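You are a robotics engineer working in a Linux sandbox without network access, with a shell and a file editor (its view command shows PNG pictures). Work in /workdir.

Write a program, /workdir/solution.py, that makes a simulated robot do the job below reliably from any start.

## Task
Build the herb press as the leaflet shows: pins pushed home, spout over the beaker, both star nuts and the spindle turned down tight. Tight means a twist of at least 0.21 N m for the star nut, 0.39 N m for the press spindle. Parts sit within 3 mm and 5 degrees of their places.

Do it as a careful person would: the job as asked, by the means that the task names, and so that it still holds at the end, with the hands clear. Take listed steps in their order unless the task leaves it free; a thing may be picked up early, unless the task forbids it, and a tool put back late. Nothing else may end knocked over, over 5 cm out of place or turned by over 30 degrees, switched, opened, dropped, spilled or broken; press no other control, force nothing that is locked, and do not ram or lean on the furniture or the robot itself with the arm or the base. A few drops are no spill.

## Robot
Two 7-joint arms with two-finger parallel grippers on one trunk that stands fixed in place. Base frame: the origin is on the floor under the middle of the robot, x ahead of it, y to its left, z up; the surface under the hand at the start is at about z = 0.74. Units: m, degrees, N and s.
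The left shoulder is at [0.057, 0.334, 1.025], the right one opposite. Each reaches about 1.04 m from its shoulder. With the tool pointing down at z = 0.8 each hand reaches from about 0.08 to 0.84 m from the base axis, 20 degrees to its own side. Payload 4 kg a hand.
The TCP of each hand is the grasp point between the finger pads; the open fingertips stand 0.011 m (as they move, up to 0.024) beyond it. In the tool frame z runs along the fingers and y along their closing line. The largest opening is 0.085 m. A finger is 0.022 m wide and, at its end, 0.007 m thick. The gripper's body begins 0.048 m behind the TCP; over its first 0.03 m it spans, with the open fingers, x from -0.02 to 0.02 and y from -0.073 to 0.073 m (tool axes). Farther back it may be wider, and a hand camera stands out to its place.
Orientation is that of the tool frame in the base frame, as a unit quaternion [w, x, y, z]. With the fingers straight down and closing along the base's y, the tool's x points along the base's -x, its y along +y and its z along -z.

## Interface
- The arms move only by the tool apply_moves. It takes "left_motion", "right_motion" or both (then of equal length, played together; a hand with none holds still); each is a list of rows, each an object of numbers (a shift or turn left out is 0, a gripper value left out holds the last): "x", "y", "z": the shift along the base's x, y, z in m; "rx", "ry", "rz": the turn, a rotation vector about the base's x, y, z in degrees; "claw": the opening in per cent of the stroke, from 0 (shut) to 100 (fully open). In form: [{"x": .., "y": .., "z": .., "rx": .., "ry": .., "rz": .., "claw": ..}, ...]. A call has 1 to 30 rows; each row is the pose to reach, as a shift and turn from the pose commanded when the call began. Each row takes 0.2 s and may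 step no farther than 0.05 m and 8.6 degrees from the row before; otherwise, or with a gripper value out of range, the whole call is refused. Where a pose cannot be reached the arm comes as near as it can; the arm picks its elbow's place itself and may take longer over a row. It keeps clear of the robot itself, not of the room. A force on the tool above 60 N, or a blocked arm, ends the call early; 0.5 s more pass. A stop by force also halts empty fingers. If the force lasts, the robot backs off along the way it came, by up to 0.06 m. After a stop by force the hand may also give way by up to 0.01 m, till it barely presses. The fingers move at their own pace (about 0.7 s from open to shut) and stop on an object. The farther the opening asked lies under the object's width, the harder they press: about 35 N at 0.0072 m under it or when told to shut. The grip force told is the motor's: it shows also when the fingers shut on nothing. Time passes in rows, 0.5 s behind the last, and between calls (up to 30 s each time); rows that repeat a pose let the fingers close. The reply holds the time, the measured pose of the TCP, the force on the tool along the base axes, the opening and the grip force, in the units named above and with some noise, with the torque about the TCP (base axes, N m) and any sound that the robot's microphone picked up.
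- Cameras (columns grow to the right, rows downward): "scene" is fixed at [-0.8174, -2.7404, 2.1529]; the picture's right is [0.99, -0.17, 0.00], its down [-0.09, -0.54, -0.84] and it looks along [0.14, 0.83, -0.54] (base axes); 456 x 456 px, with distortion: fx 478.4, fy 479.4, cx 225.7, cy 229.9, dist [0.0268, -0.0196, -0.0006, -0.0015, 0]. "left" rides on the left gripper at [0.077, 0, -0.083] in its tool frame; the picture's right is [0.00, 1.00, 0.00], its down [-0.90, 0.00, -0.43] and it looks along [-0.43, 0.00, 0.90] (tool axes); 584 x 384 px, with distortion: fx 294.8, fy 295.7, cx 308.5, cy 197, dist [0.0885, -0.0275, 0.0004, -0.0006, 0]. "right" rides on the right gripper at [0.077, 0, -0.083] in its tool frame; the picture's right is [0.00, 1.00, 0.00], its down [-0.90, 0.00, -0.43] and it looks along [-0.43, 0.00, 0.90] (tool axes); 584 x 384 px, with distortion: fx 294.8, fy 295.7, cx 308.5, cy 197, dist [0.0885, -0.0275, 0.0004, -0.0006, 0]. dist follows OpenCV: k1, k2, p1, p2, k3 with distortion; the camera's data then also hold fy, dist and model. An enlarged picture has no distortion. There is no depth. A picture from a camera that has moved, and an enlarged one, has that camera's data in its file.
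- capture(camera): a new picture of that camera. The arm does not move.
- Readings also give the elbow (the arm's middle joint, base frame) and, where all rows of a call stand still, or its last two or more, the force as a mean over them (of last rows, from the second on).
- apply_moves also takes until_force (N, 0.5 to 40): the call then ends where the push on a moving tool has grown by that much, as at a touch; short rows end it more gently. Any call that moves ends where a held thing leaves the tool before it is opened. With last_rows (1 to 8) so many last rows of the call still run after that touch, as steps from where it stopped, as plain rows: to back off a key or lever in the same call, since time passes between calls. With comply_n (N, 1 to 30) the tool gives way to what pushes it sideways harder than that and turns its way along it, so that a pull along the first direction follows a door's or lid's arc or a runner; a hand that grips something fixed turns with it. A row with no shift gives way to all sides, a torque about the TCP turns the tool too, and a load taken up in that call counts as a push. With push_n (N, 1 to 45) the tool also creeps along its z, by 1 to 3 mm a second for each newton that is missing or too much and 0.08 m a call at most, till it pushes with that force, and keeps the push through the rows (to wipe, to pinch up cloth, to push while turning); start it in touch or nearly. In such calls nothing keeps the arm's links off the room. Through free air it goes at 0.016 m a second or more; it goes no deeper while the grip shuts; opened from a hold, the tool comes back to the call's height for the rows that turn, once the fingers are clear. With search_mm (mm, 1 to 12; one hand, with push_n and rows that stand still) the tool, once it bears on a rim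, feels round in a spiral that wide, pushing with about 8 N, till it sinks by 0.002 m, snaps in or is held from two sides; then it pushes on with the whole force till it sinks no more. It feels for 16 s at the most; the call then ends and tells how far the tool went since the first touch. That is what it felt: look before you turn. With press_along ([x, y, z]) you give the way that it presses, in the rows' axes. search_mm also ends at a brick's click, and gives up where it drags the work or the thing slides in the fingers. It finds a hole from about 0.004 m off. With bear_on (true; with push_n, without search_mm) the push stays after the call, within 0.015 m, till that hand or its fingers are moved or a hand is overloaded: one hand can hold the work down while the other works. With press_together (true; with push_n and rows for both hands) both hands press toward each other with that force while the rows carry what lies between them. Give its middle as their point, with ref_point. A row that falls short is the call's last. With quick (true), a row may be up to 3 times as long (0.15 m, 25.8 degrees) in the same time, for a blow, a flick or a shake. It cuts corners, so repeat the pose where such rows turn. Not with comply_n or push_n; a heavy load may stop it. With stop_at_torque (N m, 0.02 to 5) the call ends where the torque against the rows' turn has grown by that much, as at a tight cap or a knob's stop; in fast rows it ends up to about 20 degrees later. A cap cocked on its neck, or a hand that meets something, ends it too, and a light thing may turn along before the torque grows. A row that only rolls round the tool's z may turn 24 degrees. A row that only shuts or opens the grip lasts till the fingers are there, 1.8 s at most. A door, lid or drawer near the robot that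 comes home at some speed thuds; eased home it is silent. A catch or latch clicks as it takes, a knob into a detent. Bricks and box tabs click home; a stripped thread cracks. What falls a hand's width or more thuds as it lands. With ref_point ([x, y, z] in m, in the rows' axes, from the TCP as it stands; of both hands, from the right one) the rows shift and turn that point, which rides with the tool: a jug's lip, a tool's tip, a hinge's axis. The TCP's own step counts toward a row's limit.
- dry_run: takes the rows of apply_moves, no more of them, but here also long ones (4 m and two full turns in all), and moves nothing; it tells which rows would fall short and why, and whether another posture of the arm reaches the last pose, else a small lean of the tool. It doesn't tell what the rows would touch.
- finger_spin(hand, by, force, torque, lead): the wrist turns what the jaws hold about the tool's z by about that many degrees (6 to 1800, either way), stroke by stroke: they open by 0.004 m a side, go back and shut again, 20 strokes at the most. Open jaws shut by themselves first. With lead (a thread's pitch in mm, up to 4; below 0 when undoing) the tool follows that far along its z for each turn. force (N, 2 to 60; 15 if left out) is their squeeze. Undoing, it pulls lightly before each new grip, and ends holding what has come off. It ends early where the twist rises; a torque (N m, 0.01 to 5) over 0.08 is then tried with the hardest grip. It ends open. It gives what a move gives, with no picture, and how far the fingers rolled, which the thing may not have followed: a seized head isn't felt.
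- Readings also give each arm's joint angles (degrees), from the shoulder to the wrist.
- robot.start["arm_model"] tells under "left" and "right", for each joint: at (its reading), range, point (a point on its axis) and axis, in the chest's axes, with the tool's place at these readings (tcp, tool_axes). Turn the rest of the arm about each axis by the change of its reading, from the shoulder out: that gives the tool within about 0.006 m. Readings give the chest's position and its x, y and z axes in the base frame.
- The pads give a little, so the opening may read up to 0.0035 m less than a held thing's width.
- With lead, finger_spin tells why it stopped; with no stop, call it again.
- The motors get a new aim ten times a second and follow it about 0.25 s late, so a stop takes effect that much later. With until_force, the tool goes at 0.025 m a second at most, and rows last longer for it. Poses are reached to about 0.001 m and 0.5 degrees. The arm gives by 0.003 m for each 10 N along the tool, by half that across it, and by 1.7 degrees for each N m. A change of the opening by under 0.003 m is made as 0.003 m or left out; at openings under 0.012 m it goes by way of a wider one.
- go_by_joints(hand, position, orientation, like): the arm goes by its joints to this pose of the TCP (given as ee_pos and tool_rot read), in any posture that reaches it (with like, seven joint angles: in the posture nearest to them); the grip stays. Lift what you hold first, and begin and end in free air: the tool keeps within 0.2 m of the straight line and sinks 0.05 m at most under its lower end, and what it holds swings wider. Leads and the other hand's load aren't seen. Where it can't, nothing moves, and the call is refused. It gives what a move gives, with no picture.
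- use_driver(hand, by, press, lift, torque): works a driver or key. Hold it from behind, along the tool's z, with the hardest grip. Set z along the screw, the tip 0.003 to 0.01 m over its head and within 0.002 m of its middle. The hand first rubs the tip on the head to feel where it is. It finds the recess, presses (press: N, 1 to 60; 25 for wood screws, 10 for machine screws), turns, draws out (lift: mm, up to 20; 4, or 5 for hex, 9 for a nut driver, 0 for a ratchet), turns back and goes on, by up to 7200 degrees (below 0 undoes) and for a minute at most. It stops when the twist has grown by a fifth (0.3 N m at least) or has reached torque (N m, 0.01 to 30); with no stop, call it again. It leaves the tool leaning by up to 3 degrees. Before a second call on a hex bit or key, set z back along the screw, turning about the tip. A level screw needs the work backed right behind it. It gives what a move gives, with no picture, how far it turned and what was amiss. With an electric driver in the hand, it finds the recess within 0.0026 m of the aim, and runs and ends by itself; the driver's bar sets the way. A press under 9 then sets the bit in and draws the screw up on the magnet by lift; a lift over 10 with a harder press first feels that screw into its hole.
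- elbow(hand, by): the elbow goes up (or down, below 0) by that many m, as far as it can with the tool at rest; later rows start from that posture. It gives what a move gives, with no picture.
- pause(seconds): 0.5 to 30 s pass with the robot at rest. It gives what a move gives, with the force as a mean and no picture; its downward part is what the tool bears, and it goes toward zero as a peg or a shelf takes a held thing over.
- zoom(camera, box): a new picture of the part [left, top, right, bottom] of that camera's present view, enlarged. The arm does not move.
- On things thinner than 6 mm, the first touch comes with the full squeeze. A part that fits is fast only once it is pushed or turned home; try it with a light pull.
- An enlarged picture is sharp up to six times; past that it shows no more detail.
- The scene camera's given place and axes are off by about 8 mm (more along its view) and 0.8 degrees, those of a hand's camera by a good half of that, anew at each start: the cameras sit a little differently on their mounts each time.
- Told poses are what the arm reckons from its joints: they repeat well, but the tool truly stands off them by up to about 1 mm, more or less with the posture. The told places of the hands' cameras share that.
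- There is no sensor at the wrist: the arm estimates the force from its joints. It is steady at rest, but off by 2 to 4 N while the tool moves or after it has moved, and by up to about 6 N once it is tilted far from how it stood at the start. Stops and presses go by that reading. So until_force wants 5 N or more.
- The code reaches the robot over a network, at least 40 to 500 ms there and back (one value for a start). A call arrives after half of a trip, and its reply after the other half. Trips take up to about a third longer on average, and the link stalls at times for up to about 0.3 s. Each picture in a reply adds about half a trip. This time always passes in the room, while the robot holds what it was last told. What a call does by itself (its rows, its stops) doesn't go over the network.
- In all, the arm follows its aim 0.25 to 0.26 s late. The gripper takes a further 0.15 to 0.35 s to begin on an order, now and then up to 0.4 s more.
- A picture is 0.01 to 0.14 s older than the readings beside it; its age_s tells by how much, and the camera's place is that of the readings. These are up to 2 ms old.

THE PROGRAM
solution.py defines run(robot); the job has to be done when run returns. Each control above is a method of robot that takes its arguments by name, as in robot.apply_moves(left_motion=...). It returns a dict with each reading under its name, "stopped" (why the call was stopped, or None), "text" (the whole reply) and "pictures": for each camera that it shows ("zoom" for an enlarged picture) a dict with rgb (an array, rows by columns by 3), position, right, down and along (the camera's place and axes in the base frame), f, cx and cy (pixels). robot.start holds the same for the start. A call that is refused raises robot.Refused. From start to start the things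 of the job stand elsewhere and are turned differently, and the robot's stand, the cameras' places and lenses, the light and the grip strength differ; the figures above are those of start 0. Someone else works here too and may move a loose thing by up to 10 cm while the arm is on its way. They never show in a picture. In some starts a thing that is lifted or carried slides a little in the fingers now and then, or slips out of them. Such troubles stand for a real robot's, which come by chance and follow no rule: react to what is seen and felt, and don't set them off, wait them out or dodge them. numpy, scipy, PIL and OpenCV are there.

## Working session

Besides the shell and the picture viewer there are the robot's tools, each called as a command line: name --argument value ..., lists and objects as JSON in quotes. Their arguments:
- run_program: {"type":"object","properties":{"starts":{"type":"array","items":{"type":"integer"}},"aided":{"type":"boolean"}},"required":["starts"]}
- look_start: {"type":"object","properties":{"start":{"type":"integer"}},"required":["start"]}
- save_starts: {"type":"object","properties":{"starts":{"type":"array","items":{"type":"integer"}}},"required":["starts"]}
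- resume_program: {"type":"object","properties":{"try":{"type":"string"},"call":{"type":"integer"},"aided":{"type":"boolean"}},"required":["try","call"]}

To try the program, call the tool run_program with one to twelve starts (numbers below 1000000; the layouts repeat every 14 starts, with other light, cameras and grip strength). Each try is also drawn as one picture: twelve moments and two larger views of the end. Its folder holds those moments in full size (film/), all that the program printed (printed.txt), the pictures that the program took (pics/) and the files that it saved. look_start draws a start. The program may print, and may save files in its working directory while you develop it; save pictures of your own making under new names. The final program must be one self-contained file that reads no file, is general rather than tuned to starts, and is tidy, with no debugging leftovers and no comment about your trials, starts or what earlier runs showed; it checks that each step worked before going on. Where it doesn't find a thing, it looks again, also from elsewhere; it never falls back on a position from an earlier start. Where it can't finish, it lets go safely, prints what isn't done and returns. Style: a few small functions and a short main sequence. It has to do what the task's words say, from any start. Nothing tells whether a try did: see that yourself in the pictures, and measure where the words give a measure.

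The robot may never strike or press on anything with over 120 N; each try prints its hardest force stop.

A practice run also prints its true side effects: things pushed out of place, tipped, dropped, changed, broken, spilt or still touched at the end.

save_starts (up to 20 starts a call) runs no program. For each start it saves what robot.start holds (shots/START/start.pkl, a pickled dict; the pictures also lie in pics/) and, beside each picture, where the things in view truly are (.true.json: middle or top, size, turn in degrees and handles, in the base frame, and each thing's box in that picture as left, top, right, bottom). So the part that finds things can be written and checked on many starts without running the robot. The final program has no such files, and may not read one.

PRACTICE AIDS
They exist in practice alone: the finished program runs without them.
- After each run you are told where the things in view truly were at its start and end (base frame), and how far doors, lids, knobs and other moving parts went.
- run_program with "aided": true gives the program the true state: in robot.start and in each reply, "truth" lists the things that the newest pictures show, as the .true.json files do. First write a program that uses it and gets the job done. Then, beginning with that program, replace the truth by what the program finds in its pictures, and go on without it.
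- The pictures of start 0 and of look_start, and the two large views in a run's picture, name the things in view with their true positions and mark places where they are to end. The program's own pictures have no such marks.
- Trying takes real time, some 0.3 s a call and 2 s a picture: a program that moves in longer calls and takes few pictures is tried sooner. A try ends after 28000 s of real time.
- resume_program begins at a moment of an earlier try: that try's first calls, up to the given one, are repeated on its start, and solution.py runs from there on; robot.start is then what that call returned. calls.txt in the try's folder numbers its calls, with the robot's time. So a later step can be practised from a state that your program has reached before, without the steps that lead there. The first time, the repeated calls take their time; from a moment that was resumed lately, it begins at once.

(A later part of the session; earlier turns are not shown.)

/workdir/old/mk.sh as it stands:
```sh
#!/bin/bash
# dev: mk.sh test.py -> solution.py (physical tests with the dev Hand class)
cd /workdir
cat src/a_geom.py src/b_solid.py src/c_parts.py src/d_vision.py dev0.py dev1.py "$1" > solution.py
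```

run_program --starts '[105,106,107,108,109,110,111,116]'

```text
start 105: the program ran to its end; ended at 2313 s after 1301 calls; force stops 0; side effects: none; picture: runs/045_start105/film.png
truly, at the start (base frame, m): steel upright middle [0.714, 0.38, 0.838], turned -89.0 degrees; locking pin middle [0.627, -0.336, 0.757], turned -87.0 degrees; steel upright middle [0.715, 0.325, 0.838], turned -89.0 degrees; locking pin middle [0.63, -0.392, 0.757], turned -87.0 degrees; small beaker middle [0.436, -0.136, 0.765], turned -2.0 degrees; juice pan middle [0.692, -0.203, 0.756], turned 175.0 degrees; perforated basket middle [0.54, -0.182, 0.775], turned 96.0 degrees; pressure plate middle [0.415, -0.003, 0.756], turned -136.0 degrees; press crossbar middle [0.461, 0.193, 0.748], turned -75.0 degrees; star nut middle [0.582, 0.221, 0.75], turned -149.0 degrees; star nut middle [0.579, 0.364, 0.75], turned -21.0 degrees; press spindle middle [0.736, 0.501, 0.751], turned -156.0 degrees; herb press base middle [0.616, 0.05, 0.774], turned -90.0 degrees; drilled rest middle [0.715, 0.295, 0.76], turned -89.0 degrees; pin cradle middle [0.623, -0.366, 0.749], turned -86.0 degrees
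truly, at the end (base frame, m): steel upright middle [0.648, -0.03, 0.841], turned -93.0 degrees; locking pin middle [0.637, 0.13, 0.774], turned -92.0 degrees; steel upright middle [0.648, 0.13, 0.841], turned -92.0 degrees; locking pin middle [0.637, -0.03, 0.774], turned -91.0 degrees; small beaker middle [0.559, 0.05, 0.776], turned -67.0 degrees; juice pan middle [0.632, 0.051, 0.816], turned -90.0 degrees; perforated basket middle [0.648, 0.05, 0.846], turned 153.0 degrees; pressure plate middle [0.649, 0.05, 0.882], turned -122.0 degrees; press crossbar middle [0.648, 0.05, 0.912], turned 90.0 degrees; star nut middle [0.648, -0.03, 0.93], turned 127.0 degrees; star nut middle [0.648, 0.13, 0.93], turned 25.0 degrees; press spindle middle [0.648, 0.05, 0.943], turned 0.0 degrees; drilled rest middle [0.715, 0.295, 0.76], turned -89.0 degrees; pin cradle middle [0.623, -0.363, 0.749], turned -85.0 degrees; herb press base middle [0.616, 0.05, 0.774], turned -90.0 degrees
The press is built; the nuts and the spindle are tight.

start 106: the program ran to its end; ended at 2406 s after 1368 calls; force stops 0; side effects: none; picture: runs/045_start106/film.png
truly, at the start (base frame, m): steel upright middle [0.605, 0.352, 0.838], turned -93.0 degrees; locking pin middle [0.435, -0.349, 0.757], turned -94.0 degrees; steel upright middle [0.601, 0.297, 0.838], turned -93.0 degrees; locking pin middle [0.432, -0.405, 0.757], turned -94.0 degrees; small beaker middle [0.481, -0.521, 0.765], turned -26.0 degrees; juice pan middle [0.593, -0.355, 0.756], turned 90.0 degrees; perforated basket middle [0.631, -0.558, 0.775], turned 65.0 degrees; pressure plate middle [0.434, -0.239, 0.756], turned -148.0 degrees; press crossbar middle [0.4, 0.29, 0.748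], turned -112.0 degrees; star nut middle [0.404, 0.145, 0.75], turned -102.0 degrees; star nut middle [0.419, -0.005, 0.75], turned -16.0 degrees; press spindle middle [0.723, 0.112, 0.751], turned 84.0 degrees; pin cradle middle [0.428, -0.378, 0.749], turned -93.0 degrees; herb press base middle [0.566, -0.05, 0.774], turned -90.0 degrees; drilled rest middle [0.6, 0.267, 0.76], turned -93.0 degrees
truly, at the end (base frame, m): steel upright middle [0.598, -0.129, 0.841], turned -91.0 degrees; locking pin middle [0.587, 0.03, 0.774], turned -91.0 degrees; steel upright middle [0.598, 0.03, 0.841], turned -91.0 degrees; locking pin middle [0.587, -0.129, 0.774], turned -90.0 degrees; small beaker middle [0.508, -0.049, 0.776], turned -100.0 degrees; juice pan middle [0.581, -0.049, 0.816], turned -90.0 degrees; perforated basket middle [0.598, -0.05, 0.846], turned 56.0 degrees; pressure plate middle [0.598, -0.05, 0.882], turned 86.0 degrees; press crossbar middle [0.597, -0.05, 0.912], turned -91.0 degrees; star nut middle [0.597, -0.129, 0.93], turned 6.0 degrees; star nut middle [0.597, 0.03, 0.93], turned -105.0 degrees; press spindle middle [0.597, -0.05, 0.943], turned 3.0 degrees; drilled rest middle [0.599, 0.267, 0.76], turned -93.0 degrees; pin cradle middle [0.428, -0.378, 0.749], turned -93.0 degrees; herb press base middle [0.566, -0.05, 0.774], turned -90.0 degrees
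The press is built; the nuts and the spindle are tight.

start 107: the program ran to its end; ended at 2300 s after 1214 calls; force stops 0; side effects: none; picture: runs/045_start107/film.png
truly, at the start (base frame, m): steel upright middle [0.606, 0.373, 0.838], turned -91.0 degrees; locking pin middle [0.4, -0.248, 0.757], turned -98.0 degrees; steel upright middle [0.605, 0.318, 0.838], turned -91.0 degrees; locking pin middle [0.393, -0.303, 0.757], turned -98.0 degrees; small beaker middle [0.67, -0.093, 0.765], turned -114.0 degrees; juice pan middle [0.619, -0.244, 0.756], turned -86.0 degrees; perforated basket middle [0.51, -0.463, 0.775], turned -171.0 degrees; pressure plate middle [0.36, -0.109, 0.756], turned 126.0 degrees; press crossbar middle [0.342, 0.171, 0.748], turned 80.0 degrees; star nut middle [0.419, 0.237, 0.75], turned -127.0 degrees; star nut middle [0.36, 0.037, 0.75], turned -175.0 degrees; press spindle middle [0.494, 0.355, 0.751], turned 91.0 degrees; pin cradle middle [0.391, -0.276, 0.749], turned -97.0 degrees; herb press base middle [0.516, 0.0, 0.774], turned -90.0 degrees; drilled rest middle [0.605, 0.288, 0.76], turned -91.0 degrees
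truly, at the end (base frame, m): steel upright middle [0.548, -0.079, 0.841], turned -92.0 degrees; locking pin middle [0.537, 0.08, 0.774], turned -91.0 degrees; steel upright middle [0.548, 0.08, 0.841], turned 88.0 degrees; locking pin middle [0.536, -0.079, 0.774], turned -91.0 degrees; small beaker middle [0.458, 0.001, 0.776], turned -172.0 degrees; juice pan middle [0.532, 0.001, 0.816], turned -90.0 degrees; perforated basket middle [0.548, 0.0, 0.846], turned 80.0 degrees; pressure plate middle [0.548, 0.001, 0.882], turned 135.0 degrees; press crossbar middle [0.548, 0.0, 0.912], turned 90.0 degrees; star nut middle [0.548, -0.079, 0.93], turned -70.0 degrees; star nut middle [0.548, 0.08, 0.93], turned -146.0 degrees; press spindle middle [0.548, 0.0, 0.943], turned -15.0 degrees; pin cradle middle [0.391, -0.275, 0.749], turned -97.0 degrees; drilled rest middle [0.605, 0.288, 0.76], turned -91.0 degrees; herb press base middle [0.516, 0.0, 0.774], turned -90.0 degrees
The press is built; the nuts and the spindle are tight.

start 108: the program ran to its end; ended at 2870 s after 1517 calls; force stops 0; side effects: none; picture: runs/045_start108/film.png
truly, at the start (base frame, m): steel upright middle [0.755, 0.394, 0.838], turned -99.0 degrees; locking pin middle [0.53, -0.341, 0.757], turned -65.0 degrees; steel upright middle [0.746, 0.34, 0.838], turned -99.0 degrees; locking pin middle [0.554, -0.392, 0.757], turned -65.0 degrees; small beaker middle [0.646, -0.31, 0.765], turned 28.0 degrees; juice pan middle [0.804, -0.19, 0.756], turned 93.0 degrees; perforated basket middle [0.664, -0.408, 0.775], turned 25.0 degrees; pressure plate middle [0.64, -0.2, 0.756], turned -47.0 degrees; press crossbar middle [0.512, 0.033, 0.748],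 turned 100.0 degrees; star nut middle [0.501, 0.25, 0.75], turned 59.0 degrees; star nut middle [0.561, 0.187, 0.75], turned 149.0 degrees; press spindle middle [0.846, 0.393, 0.751], turned 174.0 degrees; pin cradle middle [0.537, -0.37, 0.749], turned -64.0 degrees; herb press base middle [0.666, 0.0, 0.774], turned -90.0 degrees
truly, at the end (base frame, m): steel upright middle [0.698, -0.079, 0.841], turned -91.0 degrees; locking pin middle [0.687, -0.08, 0.774], turned -91.0 degrees; steel upright middle [0.699, 0.08, 0.841], turned -92.0 degrees; small beaker middle [0.608, 0.0, 0.776], turned -61.0 degrees; juice pan middle [0.682, 0.0, 0.816], turned -90.0 degrees; perforated basket middle [0.698, -0.001, 0.846], turned 126.0 degrees; pressure plate middle [0.699, 0.0, 0.882], turned -98.0 degrees; press crossbar middle [0.699, 0.0, 0.912], turned -90.0 degrees; star nut middle [0.699, -0.079, 0.93], turned 131.0 degrees; star nut middle [0.699, 0.08, 0.93], turned 95.0 degrees; press spindle middle [0.699, 0.0, 0.943], turned -1.0 degrees; pin cradle middle [0.537, -0.37, 0.749], turned -64.0 degrees; drilled rest middle [0.742, 0.31, 0.76], turned -99.0 degrees; herb press base middle [0.666, 0.0, 0.774], turned -90.0 degrees
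The press is built; the nuts and the spindle are tight.

start 109: the program ran to its end; ended at 2148 s after 1148 calls; force stops 0; side effects: none; picture: runs/045_start109/film.png
truly, at the start (base frame, m): steel upright middle [0.617, 0.291, 0.838], turned -90.0 degrees; locking pin middle [0.427, -0.394, 0.757], turned -92.0 degrees; steel upright middle [0.617, 0.236, 0.838], turned -90.0 degrees; locking pin middle [0.426, -0.45, 0.757], turned -92.0 degrees; small beaker middle [0.433, -0.278, 0.765], turned -145.0 degrees; juice pan middle [0.597, -0.256, 0.756], turned -80.0 degrees; perforated basket middle [0.594, -0.511, 0.775], turned 95.0 degrees; pressure plate middle [0.767, -0.346, 0.756], turned 17.0 degrees; press crossbar middle [0.477, 0.291, 0.748], turned 61.0 degrees; star nut middle [0.502, 0.158, 0.75], turned 3.0 degrees; star nut middle [0.4, -0.008, 0.75], turned 44.0 degrees; press spindle middle [0.788, 0.274, 0.751], turned -93.0 degrees; drilled rest middle [0.618, 0.206, 0.76], turned -90.0 degrees; pin cradle middle [0.421, -0.422, 0.749], turned -92.0 degrees; herb press base middle [0.566, -0.05, 0.774], turned -90.0 degrees; leaflet middle [0.841, -0.046, 0.873], turned -95.0 degrees
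truly, at the end (base frame, m): steel upright middle [0.598, 0.03, 0.841], turned -92.0 degrees; steel upright middle [0.598, -0.13, 0.841], turned -92.0 degrees; locking pin middle [0.587, -0.129, 0.774], turned -91.0 degrees; small beaker middle [0.508, -0.049, 0.776], turned -98.0 degrees; juice pan middle [0.582, -0.05, 0.816], turned -90.0 degrees; perforated basket middle [0.598, -0.05, 0.846], turned 91.0 degrees; pressure plate middle [0.598, -0.049, 0.882], turned -20.0 degrees; press crossbar middle [0.598, -0.05, 0.912], turned 90.0 degrees; star nut middle [0.598, -0.13, 0.93], turned 52.0 degrees; star nut middle [0.598, 0.03, 0.93], turned 131.0 degrees; press spindle middle [0.598, -0.05, 0.943], turned 17.0 degrees; drilled rest middle [0.618, 0.206, 0.76], turned -90.0 degrees; pin cradle middle [0.421, -0.422, 0.749], turned -92.0 degrees; herb press base middle [0.566, -0.05, 0.774], turned -90.0 degrees
The press is built; the nuts and the spindle are tight.

start 110: the program ran to its end; ended at 2309 s after 1300 calls; force stops 0; side effects: none; picture: runs/045_start110/film.png
truly, at the start (base frame, m): steel upright middle [0.629, 0.462, 0.838], turned -96.0 degrees; locking pin middle [0.475, -0.203, 0.757], turned -110.0 degrees; steel upright middle [0.623, 0.407, 0.838], turned -96.0 degrees; locking pin middle [0.456, -0.256, 0.757], turned -110.0 degrees; small beaker middle [0.423, -0.395, 0.765], turned 105.0 degrees; juice pan middle [0.708, -0.194, 0.756], turned -170.0 degrees; perforated basket middle [0.515, -0.473, 0.775], turned 14.0 degrees; pressure plate middle [0.573, -0.28, 0.756], turned -94.0 degrees; press crossbar middle [0.475, 0.307, 0.748], turned 86.0 degrees; star nut middle [0.702, -0.015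, 0.75], turned 152.0 degrees; star nut middle [0.736, 0.47, 0.75], turned -171.0 degrees; press spindle middle [0.738, 0.269, 0.751], turned -87.0 degrees; pin cradle middle [0.46, -0.229, 0.749], turned -110.0 degrees; herb press base middle [0.565, 0.05, 0.774], turned -90.0 degrees; drilled rest middle [0.62, 0.377, 0.76], turned -96.0 degrees
truly, at the end (base frame, m): steel upright middle [0.598, -0.029, 0.841], turned -92.0 degrees; locking pin middle [0.587, 0.131, 0.774], turned -92.0 degrees; steel upright middle [0.598, 0.13, 0.841], turned 88.0 degrees; locking pin middle [0.586, -0.029, 0.774], turned -91.0 degrees; small beaker middle [0.508, 0.051, 0.776], turned 93.0 degrees; juice pan middle [0.582, 0.05, 0.816], turned -91.0 degrees; perforated basket middle [0.598, 0.05, 0.846], turned 130.0 degrees; pressure plate middle [0.599, 0.05, 0.882], turned 151.0 degrees; press crossbar middle [0.599, 0.051, 0.912], turned 90.0 degrees; star nut middle [0.598, -0.029, 0.93], turned 128.0 degrees; star nut middle [0.598, 0.13, 0.93], turned 100.0 degrees; press spindle middle [0.599, 0.051, 0.943], turned 16.0 degrees; pin cradle middle [0.461, -0.228, 0.749], turned -110.0 degrees; drilled rest middle [0.62, 0.377, 0.76], turned -96.0 degrees; herb press base middle [0.566, 0.05, 0.774], turned -90.0 degrees
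The press is built; the nuts and the spindle are tight.

start 111: the program ran to its end; ended at 2676 s after 1356 calls; force stops 0; side effects: none; picture: runs/045_start111/film.png
truly, at the start (base frame, m): steel upright middle [0.738, 0.415, 0.838], turned -90.0 degrees; locking pin middle [0.572, -0.27, 0.757], turned -88.0 degrees; steel upright middle [0.738, 0.36, 0.838], turned -90.0 degrees; locking pin middle [0.575, -0.326, 0.757], turned -88.0 degrees; small beaker middle [0.483, -0.287, 0.765], turned 28.0 degrees; juice pan middle [0.71, -0.202, 0.756], turned -153.0 degrees; perforated basket middle [0.72, -0.361, 0.775], turned 69.0 degrees; pressure plate middle [0.483, 0.02, 0.756], turned 138.0 degrees; press crossbar middle [0.829, 0.307, 0.748], turned -92.0 degrees; star nut middle [0.472, 0.296, 0.75], turned -59.0 degrees; star nut middle [0.629, 0.349, 0.75], turned -123.0 degrees; press spindle middle [0.546, 0.466, 0.751], turned 88.0 degrees; pin cradle middle [0.568, -0.299, 0.749], turned -87.0 degrees; drilled rest middle [0.738, 0.33, 0.76], turned -90.0 degrees; herb press base middle [0.665, 0.05, 0.774], turned -90.0 degrees
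truly, at the end (base frame, m): steel upright middle [0.698, -0.03, 0.841], turned -92.0 degrees; locking pin middle [0.687, 0.131, 0.774], turned -91.0 degrees; steel upright middle [0.698, 0.13, 0.841], turned -92.0 degrees; locking pin middle [0.687, -0.029, 0.774], turned -91.0 degrees; small beaker middle [0.608, 0.05, 0.776], turned -15.0 degrees; juice pan middle [0.682, 0.051, 0.816], turned -90.0 degrees; perforated basket middle [0.699, 0.051, 0.846], turned 111.0 degrees; pressure plate middle [0.699, 0.051, 0.882], turned -158.0 degrees; press crossbar middle [0.698, 0.051, 0.912], turned -90.0 degrees; star nut middle [0.698, -0.03, 0.93], turned 13.0 degrees; star nut middle [0.698, 0.13, 0.93], turned -94.0 degrees; press spindle middle [0.698, 0.051, 0.943], turned 0.0 degrees; pin cradle middle [0.568, -0.299, 0.749], turned -87.0 degrees; drilled rest middle [0.738, 0.33, 0.76], turned -90.0 degrees; herb press base middle [0.666, 0.05, 0.774], turned -90.0 degrees
The press is built; the nuts and the spindle are tight.

start 116: the program ran to its end; ended at 2720 s after 1410 calls; force stops 0; side effects: none; picture: runs/045_start116/film.png
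truly, at the start (base frame, m): steel upright middle [0.603, 0.436, 0.838], turned -91.0 degrees; locking pin middle [0.455, -0.338, 0.757], turned -129.0 degrees; steel upright middle [0.602, 0.381, 0.838], turned -91.0 degrees; locking pin middle [0.42, -0.382, 0.757], turned -129.0 degrees; small beaker middle [0.316, -0.327, 0.765], turned -43.0 degrees; juice pan middle [0.582, -0.145, 0.756], turned -96.0 degrees; perforated basket middle [0.666, -0.309, 0.775], turned 104.0 degrees; pressure plate middle [0.556, -0.382, 0.756], turned 111.0 degrees; press crossbar middle [0.427, 0.38, 0.748], turned -82.0 degrees; star nut middle [0.377, 0.146, 0.75], turned -114.0 degrees; star nut middle [0.774, 0.303, 0.75], turned -104.0 degrees; press spindle middle [0.344, -0.014, 0.751], turned 69.0 degrees; herb press base middle [0.515, 0.05, 0.774], turned -90.0 degrees; drilled rest middle [0.602, 0.351, 0.76], turned -91.0 degrees; leaflet middle [0.85, 0.02, 0.873], turned -87.0 degrees; pin cradle middle [0.433, -0.357, 0.749], turned -128.0 degrees
truly, at the end (base frame, m): steel upright middle [0.548, -0.029, 0.841], turned -91.0 degrees; locking pin middle [0.537, 0.13, 0.774], turned -91.0 degrees; steel upright middle [0.548, 0.13, 0.841], turned 88.0 degrees; locking pin middle [0.536, -0.029, 0.774], turned -91.0 degrees; small beaker middle [0.458, 0.051, 0.776], turned 71.0 degrees; juice pan middle [0.532, 0.05, 0.816], turned -90.0 degrees; perforated basket middle [0.548, 0.05, 0.846], turned 89.0 degrees; pressure plate middle [0.549, 0.05, 0.882], turned 56.0 degrees; press crossbar middle [0.548, 0.05, 0.912], turned -90.0 degrees; star nut middle [0.548, 0.13, 0.93], turned -140.0 degrees; star nut middle [0.548, -0.029, 0.93], turned 163.0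 degrees; press spindle middle [0.548, 0.05, 0.943], turned -165.0 degrees; pin cradle middle [0.433, -0.357, 0.749], turned -128.0 degrees; drilled rest middle [0.602, 0.351, 0.76], turned -91.0 degrees; herb press base middle [0.516, 0.05, 0.774], turned -90.0 degrees
The press is built; the nuts and the spindle are tight.
```

```bash
cd /workdir; cat /tmp/dry.txt | grep -v "^   prep\|turn (" | cut -c1-160; for d in runs/045_*; do echo "== $d"; grep -E "SLIP|FAILED in (confirm|observe|plan|insert)|Trouble|RELOC|wring True|SOUND|REFUSED|JOINTS|stop |END|search" $d/log.txt | grep -v "stop {'stop_at\|held thing left\|Trouble: the .* is not where" | sed -E 's/\[c([0-9]+) t[0-9]+ p([0-9]+)\]/c\1 p\2/' | cut -c1-130 | head -16; done
```

```text
layout 10
   5pan           pan      right w4 cost 4.3 [ 787. -192.] [ -0.  -0. -87.] [43. 26. 73. 71.] -> [ 500. -167.] [  -0.    0. -150.] [103.  41.  46. -33.]
   11spindle      spindle  left  w16 cost 10.0 [839. 349.] [ -2. -15. 262.] [ 34.  25.  61. -85.] -> [486. 458.] [ -5.   9. 119.] [93. 26. 55. 52.]
   11spindle      spindle  left  w16 cost 12.2 [486. 458.] [ 26.  15. 120.] [89. 50. 73. 19.] -> [698.  -0.] [-53. -14. 105.] [ 76. -40.  41.  95.]
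   ok 128+333s [] {'11spindle': 2.3}
layout 12
   11spindle      spindle  left  w16 cost 13.3 [782. 273.] [  5. -30.   1.] [ 90.  83.  32. 104.] -> [597.  49.] [-55.  -5.  95.] [ 90. -42.  48. 108.]
   ok 53+42s [] {}
== runs/045_start105
c498 p116 FAILED in confirm : the crossbar is not where it was {'crossbar': 0.3}
c820 p156  wring True nut 0.43 0.52 0.61 0.53 0.51 0.47 0.63 0.72 w 28.8
c1081 p173  wring True nut 0.31 0.48 0.52 0.45 0.61 0.42 0.66 0.67 w 28.8
c1287 p190  wring True spindle 0.80 0.71 0.76 0.65 0.82 0.50 0.70 1.11 w 48.4
c1301 p192 END elbows [0.0859, 0.6482] cpu 182
== runs/045_start106
c196 p41 stop {'push_n': 8, 'search_mm': 3} stopped in row 8 (left hand): it sank and bears again, or is held from two sides; the 
c732 p137  wring True nut 0.31 0.39 0.23 0.31 0.34 0.13 0.28 0.34 w 30.4
c974 p154  wring True nut 0.31 0.27 0.31 0.25 0.28 0.41 0.26 0.29 w 30.7
c1027 p164 RELOCATED spindle [677.08 117.71] -> [456.66 355.02] cost 3.8
c1066 p175 stop {'push_n': 8, 'search_mm': 3} stopped in row 8 (left hand): it sank and bears again, or is held from two sides; th
c1075 p179 FAILED in observe : the spindle or the press is not where it should be {'base': 0.98, 'upright': 0.25, 'pin': 0.0, 'bea
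c1354 p212  wring True spindle 0.64 0.62 0.64 0.60 0.57 0.59 0.89 1.06 w 53.1
c1368 p214 END elbows [0.082, 0.654] cpu 321
== runs/045_start107
c739 p135  wring True nut 0.58 0.61 0.70 0.45 0.63 0.58 0.81 0.82 w 28.8
c985 p152  wring True nut 0.16 0.57 0.52 0.16 0.31 0.39 0.65 0.76 w 29.3
c1194 p167  wring True spindle -0.12 -0.11 -0.03 0.21 0.45 0.58 0.64 1.58 w 48.0
c1214 p169 END elbows [0.095, 0.6619] cpu 149
== runs/045_start108
c375 p84 RELOCATED pan [ 785.97 -193.07] -> [ 508.   -194.24] cost 4.3
c976 p149  wring True nut 0.24 0.30 0.39 0.30 0.41 0.59 0.75 0.76 w 28.8
c1247 p166  wring True nut 0.52 0.69 0.50 0.53 0.77 0.62 0.87 0.73 w 28.8
c1301 p176 RELOCATED spindle [843.43 348.92] -> [509.71 405.24] cost 11.1
c1498 p189  wring True spindle 0.75 0.83 0.78 0.08 0.15 0.78 0.60 1.55 w 48.7
c1517 p191 END elbows [0.061, 0.6258] cpu 297
== runs/045_start109
c716 p137  wring True nut 0.46 0.49 0.54 0.67 0.50 0.61 0.70 0.75 w 28.9
c940 p154  wring True nut 0.57 0.54 0.58 0.23 0.41 0.31 0.26 0.39 w 29.7
c1132 p171  wring True spindle -0.01 -0.04 0.01 -0.03 0.16 0.59 0.06 1.26 w 52.1
c1148 p173 END elbows [0.086, 0.6459] cpu 141
== runs/045_start110
c781 p137  wring True nut 0.17 0.05 0.31 0.50 0.51 0.44 0.68 0.84 w 28.8
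c810 p141 FAILED in confirm : the nut is not where it was {'nut': 0.01}
c1070 p168  wring True nut 0.48 0.46 0.51 0.59 0.48 0.61 0.77 0.68 w 28.8
c1284 p185  wring True spindle 0.33 0.07 0.14 0.51 0.65 0.96 0.04 1.23 w 52.7
c1300 p187 END elbows [0.0849, 0.6529] cpu 168
== runs/045_start111
c523 p123 RELOCATED crossbar [828.81 304.91] -> [507.07 109.11] cost 24.4
c790 p153  wring True nut 0.15 0.10 0.36 0.43 0.60 0.57 0.72 0.76 w 29.5
c1041 p168  wring True nut 0.22 0.57 0.60 0.59 0.60 0.59 0.72 0.70 w 29.2
c1073 p173 SLIP spindle at [500. 466. 788.] from [499. 467. 747.] w 0.0 t since lift 3
Trouble: the spindle has slipped out of the fingers.
c1340 p200  wring True spindle 0.65 0.61 0.65 0.59 0.48 0.59 0.69 1.16 w 52.9
c1356 p202 END elbows [0.0859, 0.6261] cpu 231
== runs/045_start116
c198 p37 SLIP upright at [564. -30. 813.] from [603. 437. 748.] w 0.0 t since lift 20
Trouble: the upright has slipped out of the fingers.
c401 p84 FAILED in confirm : the beaker is not where it was {'beaker': 0.11}
c600 p132 SLIP plate at [ 557. -383.  786.] from [ 556. -382.  740.] w 0.0 t since lift 3
Trouble: the plate has slipped out of the fingers.
c965 p181  wring True nut 0.48 0.39 0.52 0.58 0.57 0.62 0.68 0.66 w 28.8
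c1204 p198  wring True nut 0.60 0.62 0.68 0.47 0.59 0.46 0.44 0.50 w 30.5
c1394 p213  wring True spindle 0.40 0.86 -0.05 0.69 0.44 0.79 -0.06 1.19 w 52.8
c1410 p215 END elbows [0.084, 0.639] cpu 248
```

View /workdir/runs/045_start108/film.png

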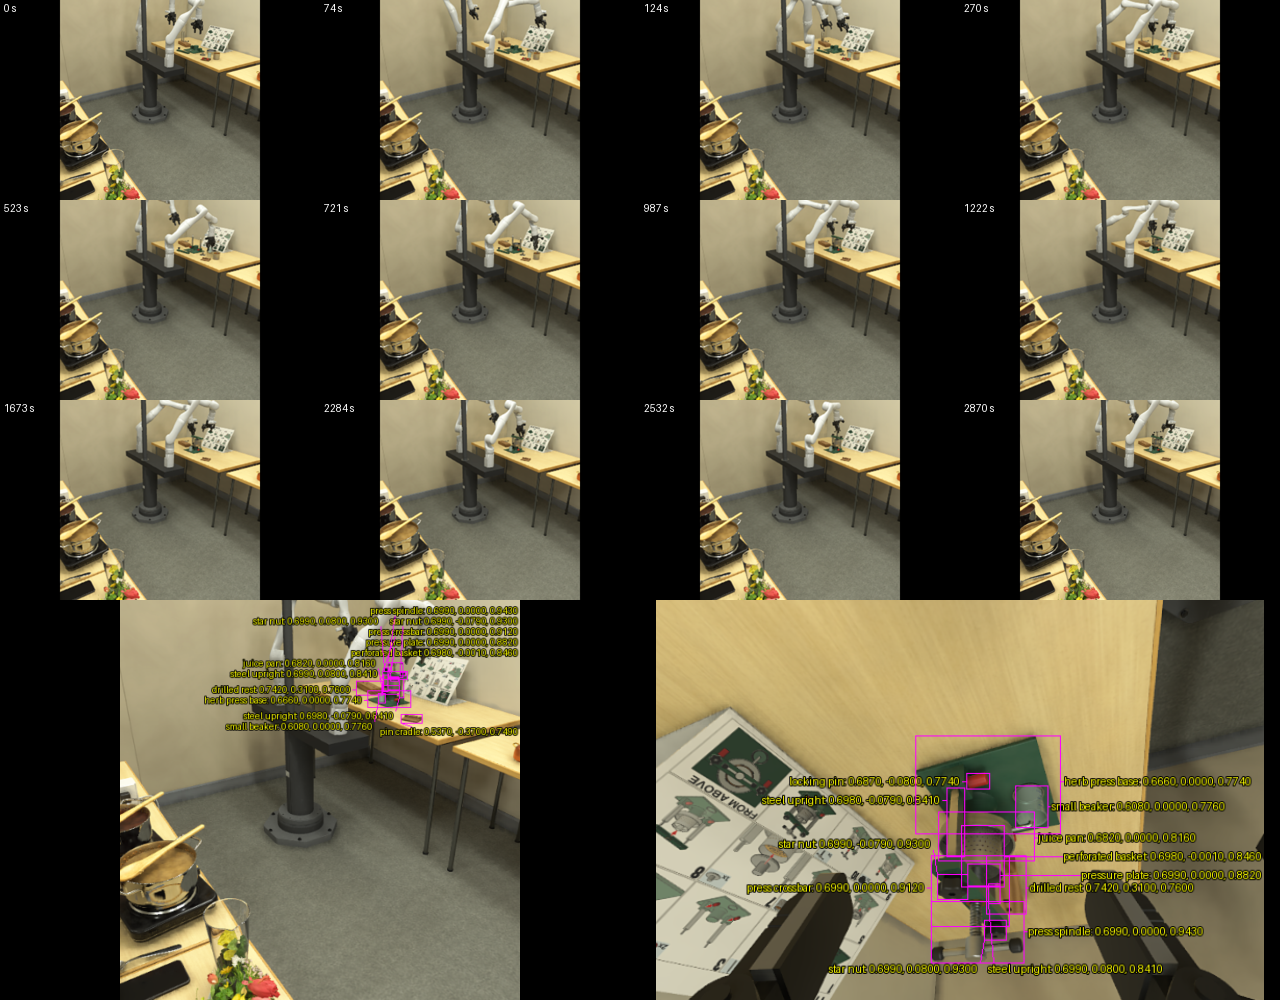

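```bash
cd /workdir && ls && cat mk.sh && wc -l src/*
```

```text
__pycache__
collect.py
dev0.py
dev1.py
dev_log.py
devlib.py
drop.py
dry.py
ed.py
fall.py
fallplan.py
find.py
hdr.py
lg.sh
mk.sh
mont.py
mounts.pkl
old
par.sh
phantom.py
pics
runs
scenes
sf.py
shots
solution.py
src
st.py
start0
t
top.py
trk.py
trk2.py
trk3.py
tune.py
v
#!/bin/bash
# dev: mk.sh [extra files] -> solution.py = src + extras
cd /workdir
cat src/*.py "$@" > solution.py
python3 -m py_compile solution.py && wc -l solution.py
   77 src/a_geom.py
  137 src/b_solid.py
  124 src/c_parts.py
  154 src/d_vision.py
  153 src/e_arm.py
  237 src/f_find.py
  150 src/g_plan.py
  260 src/h_job.py
  120 src/i_turn.py
 1412 total
```

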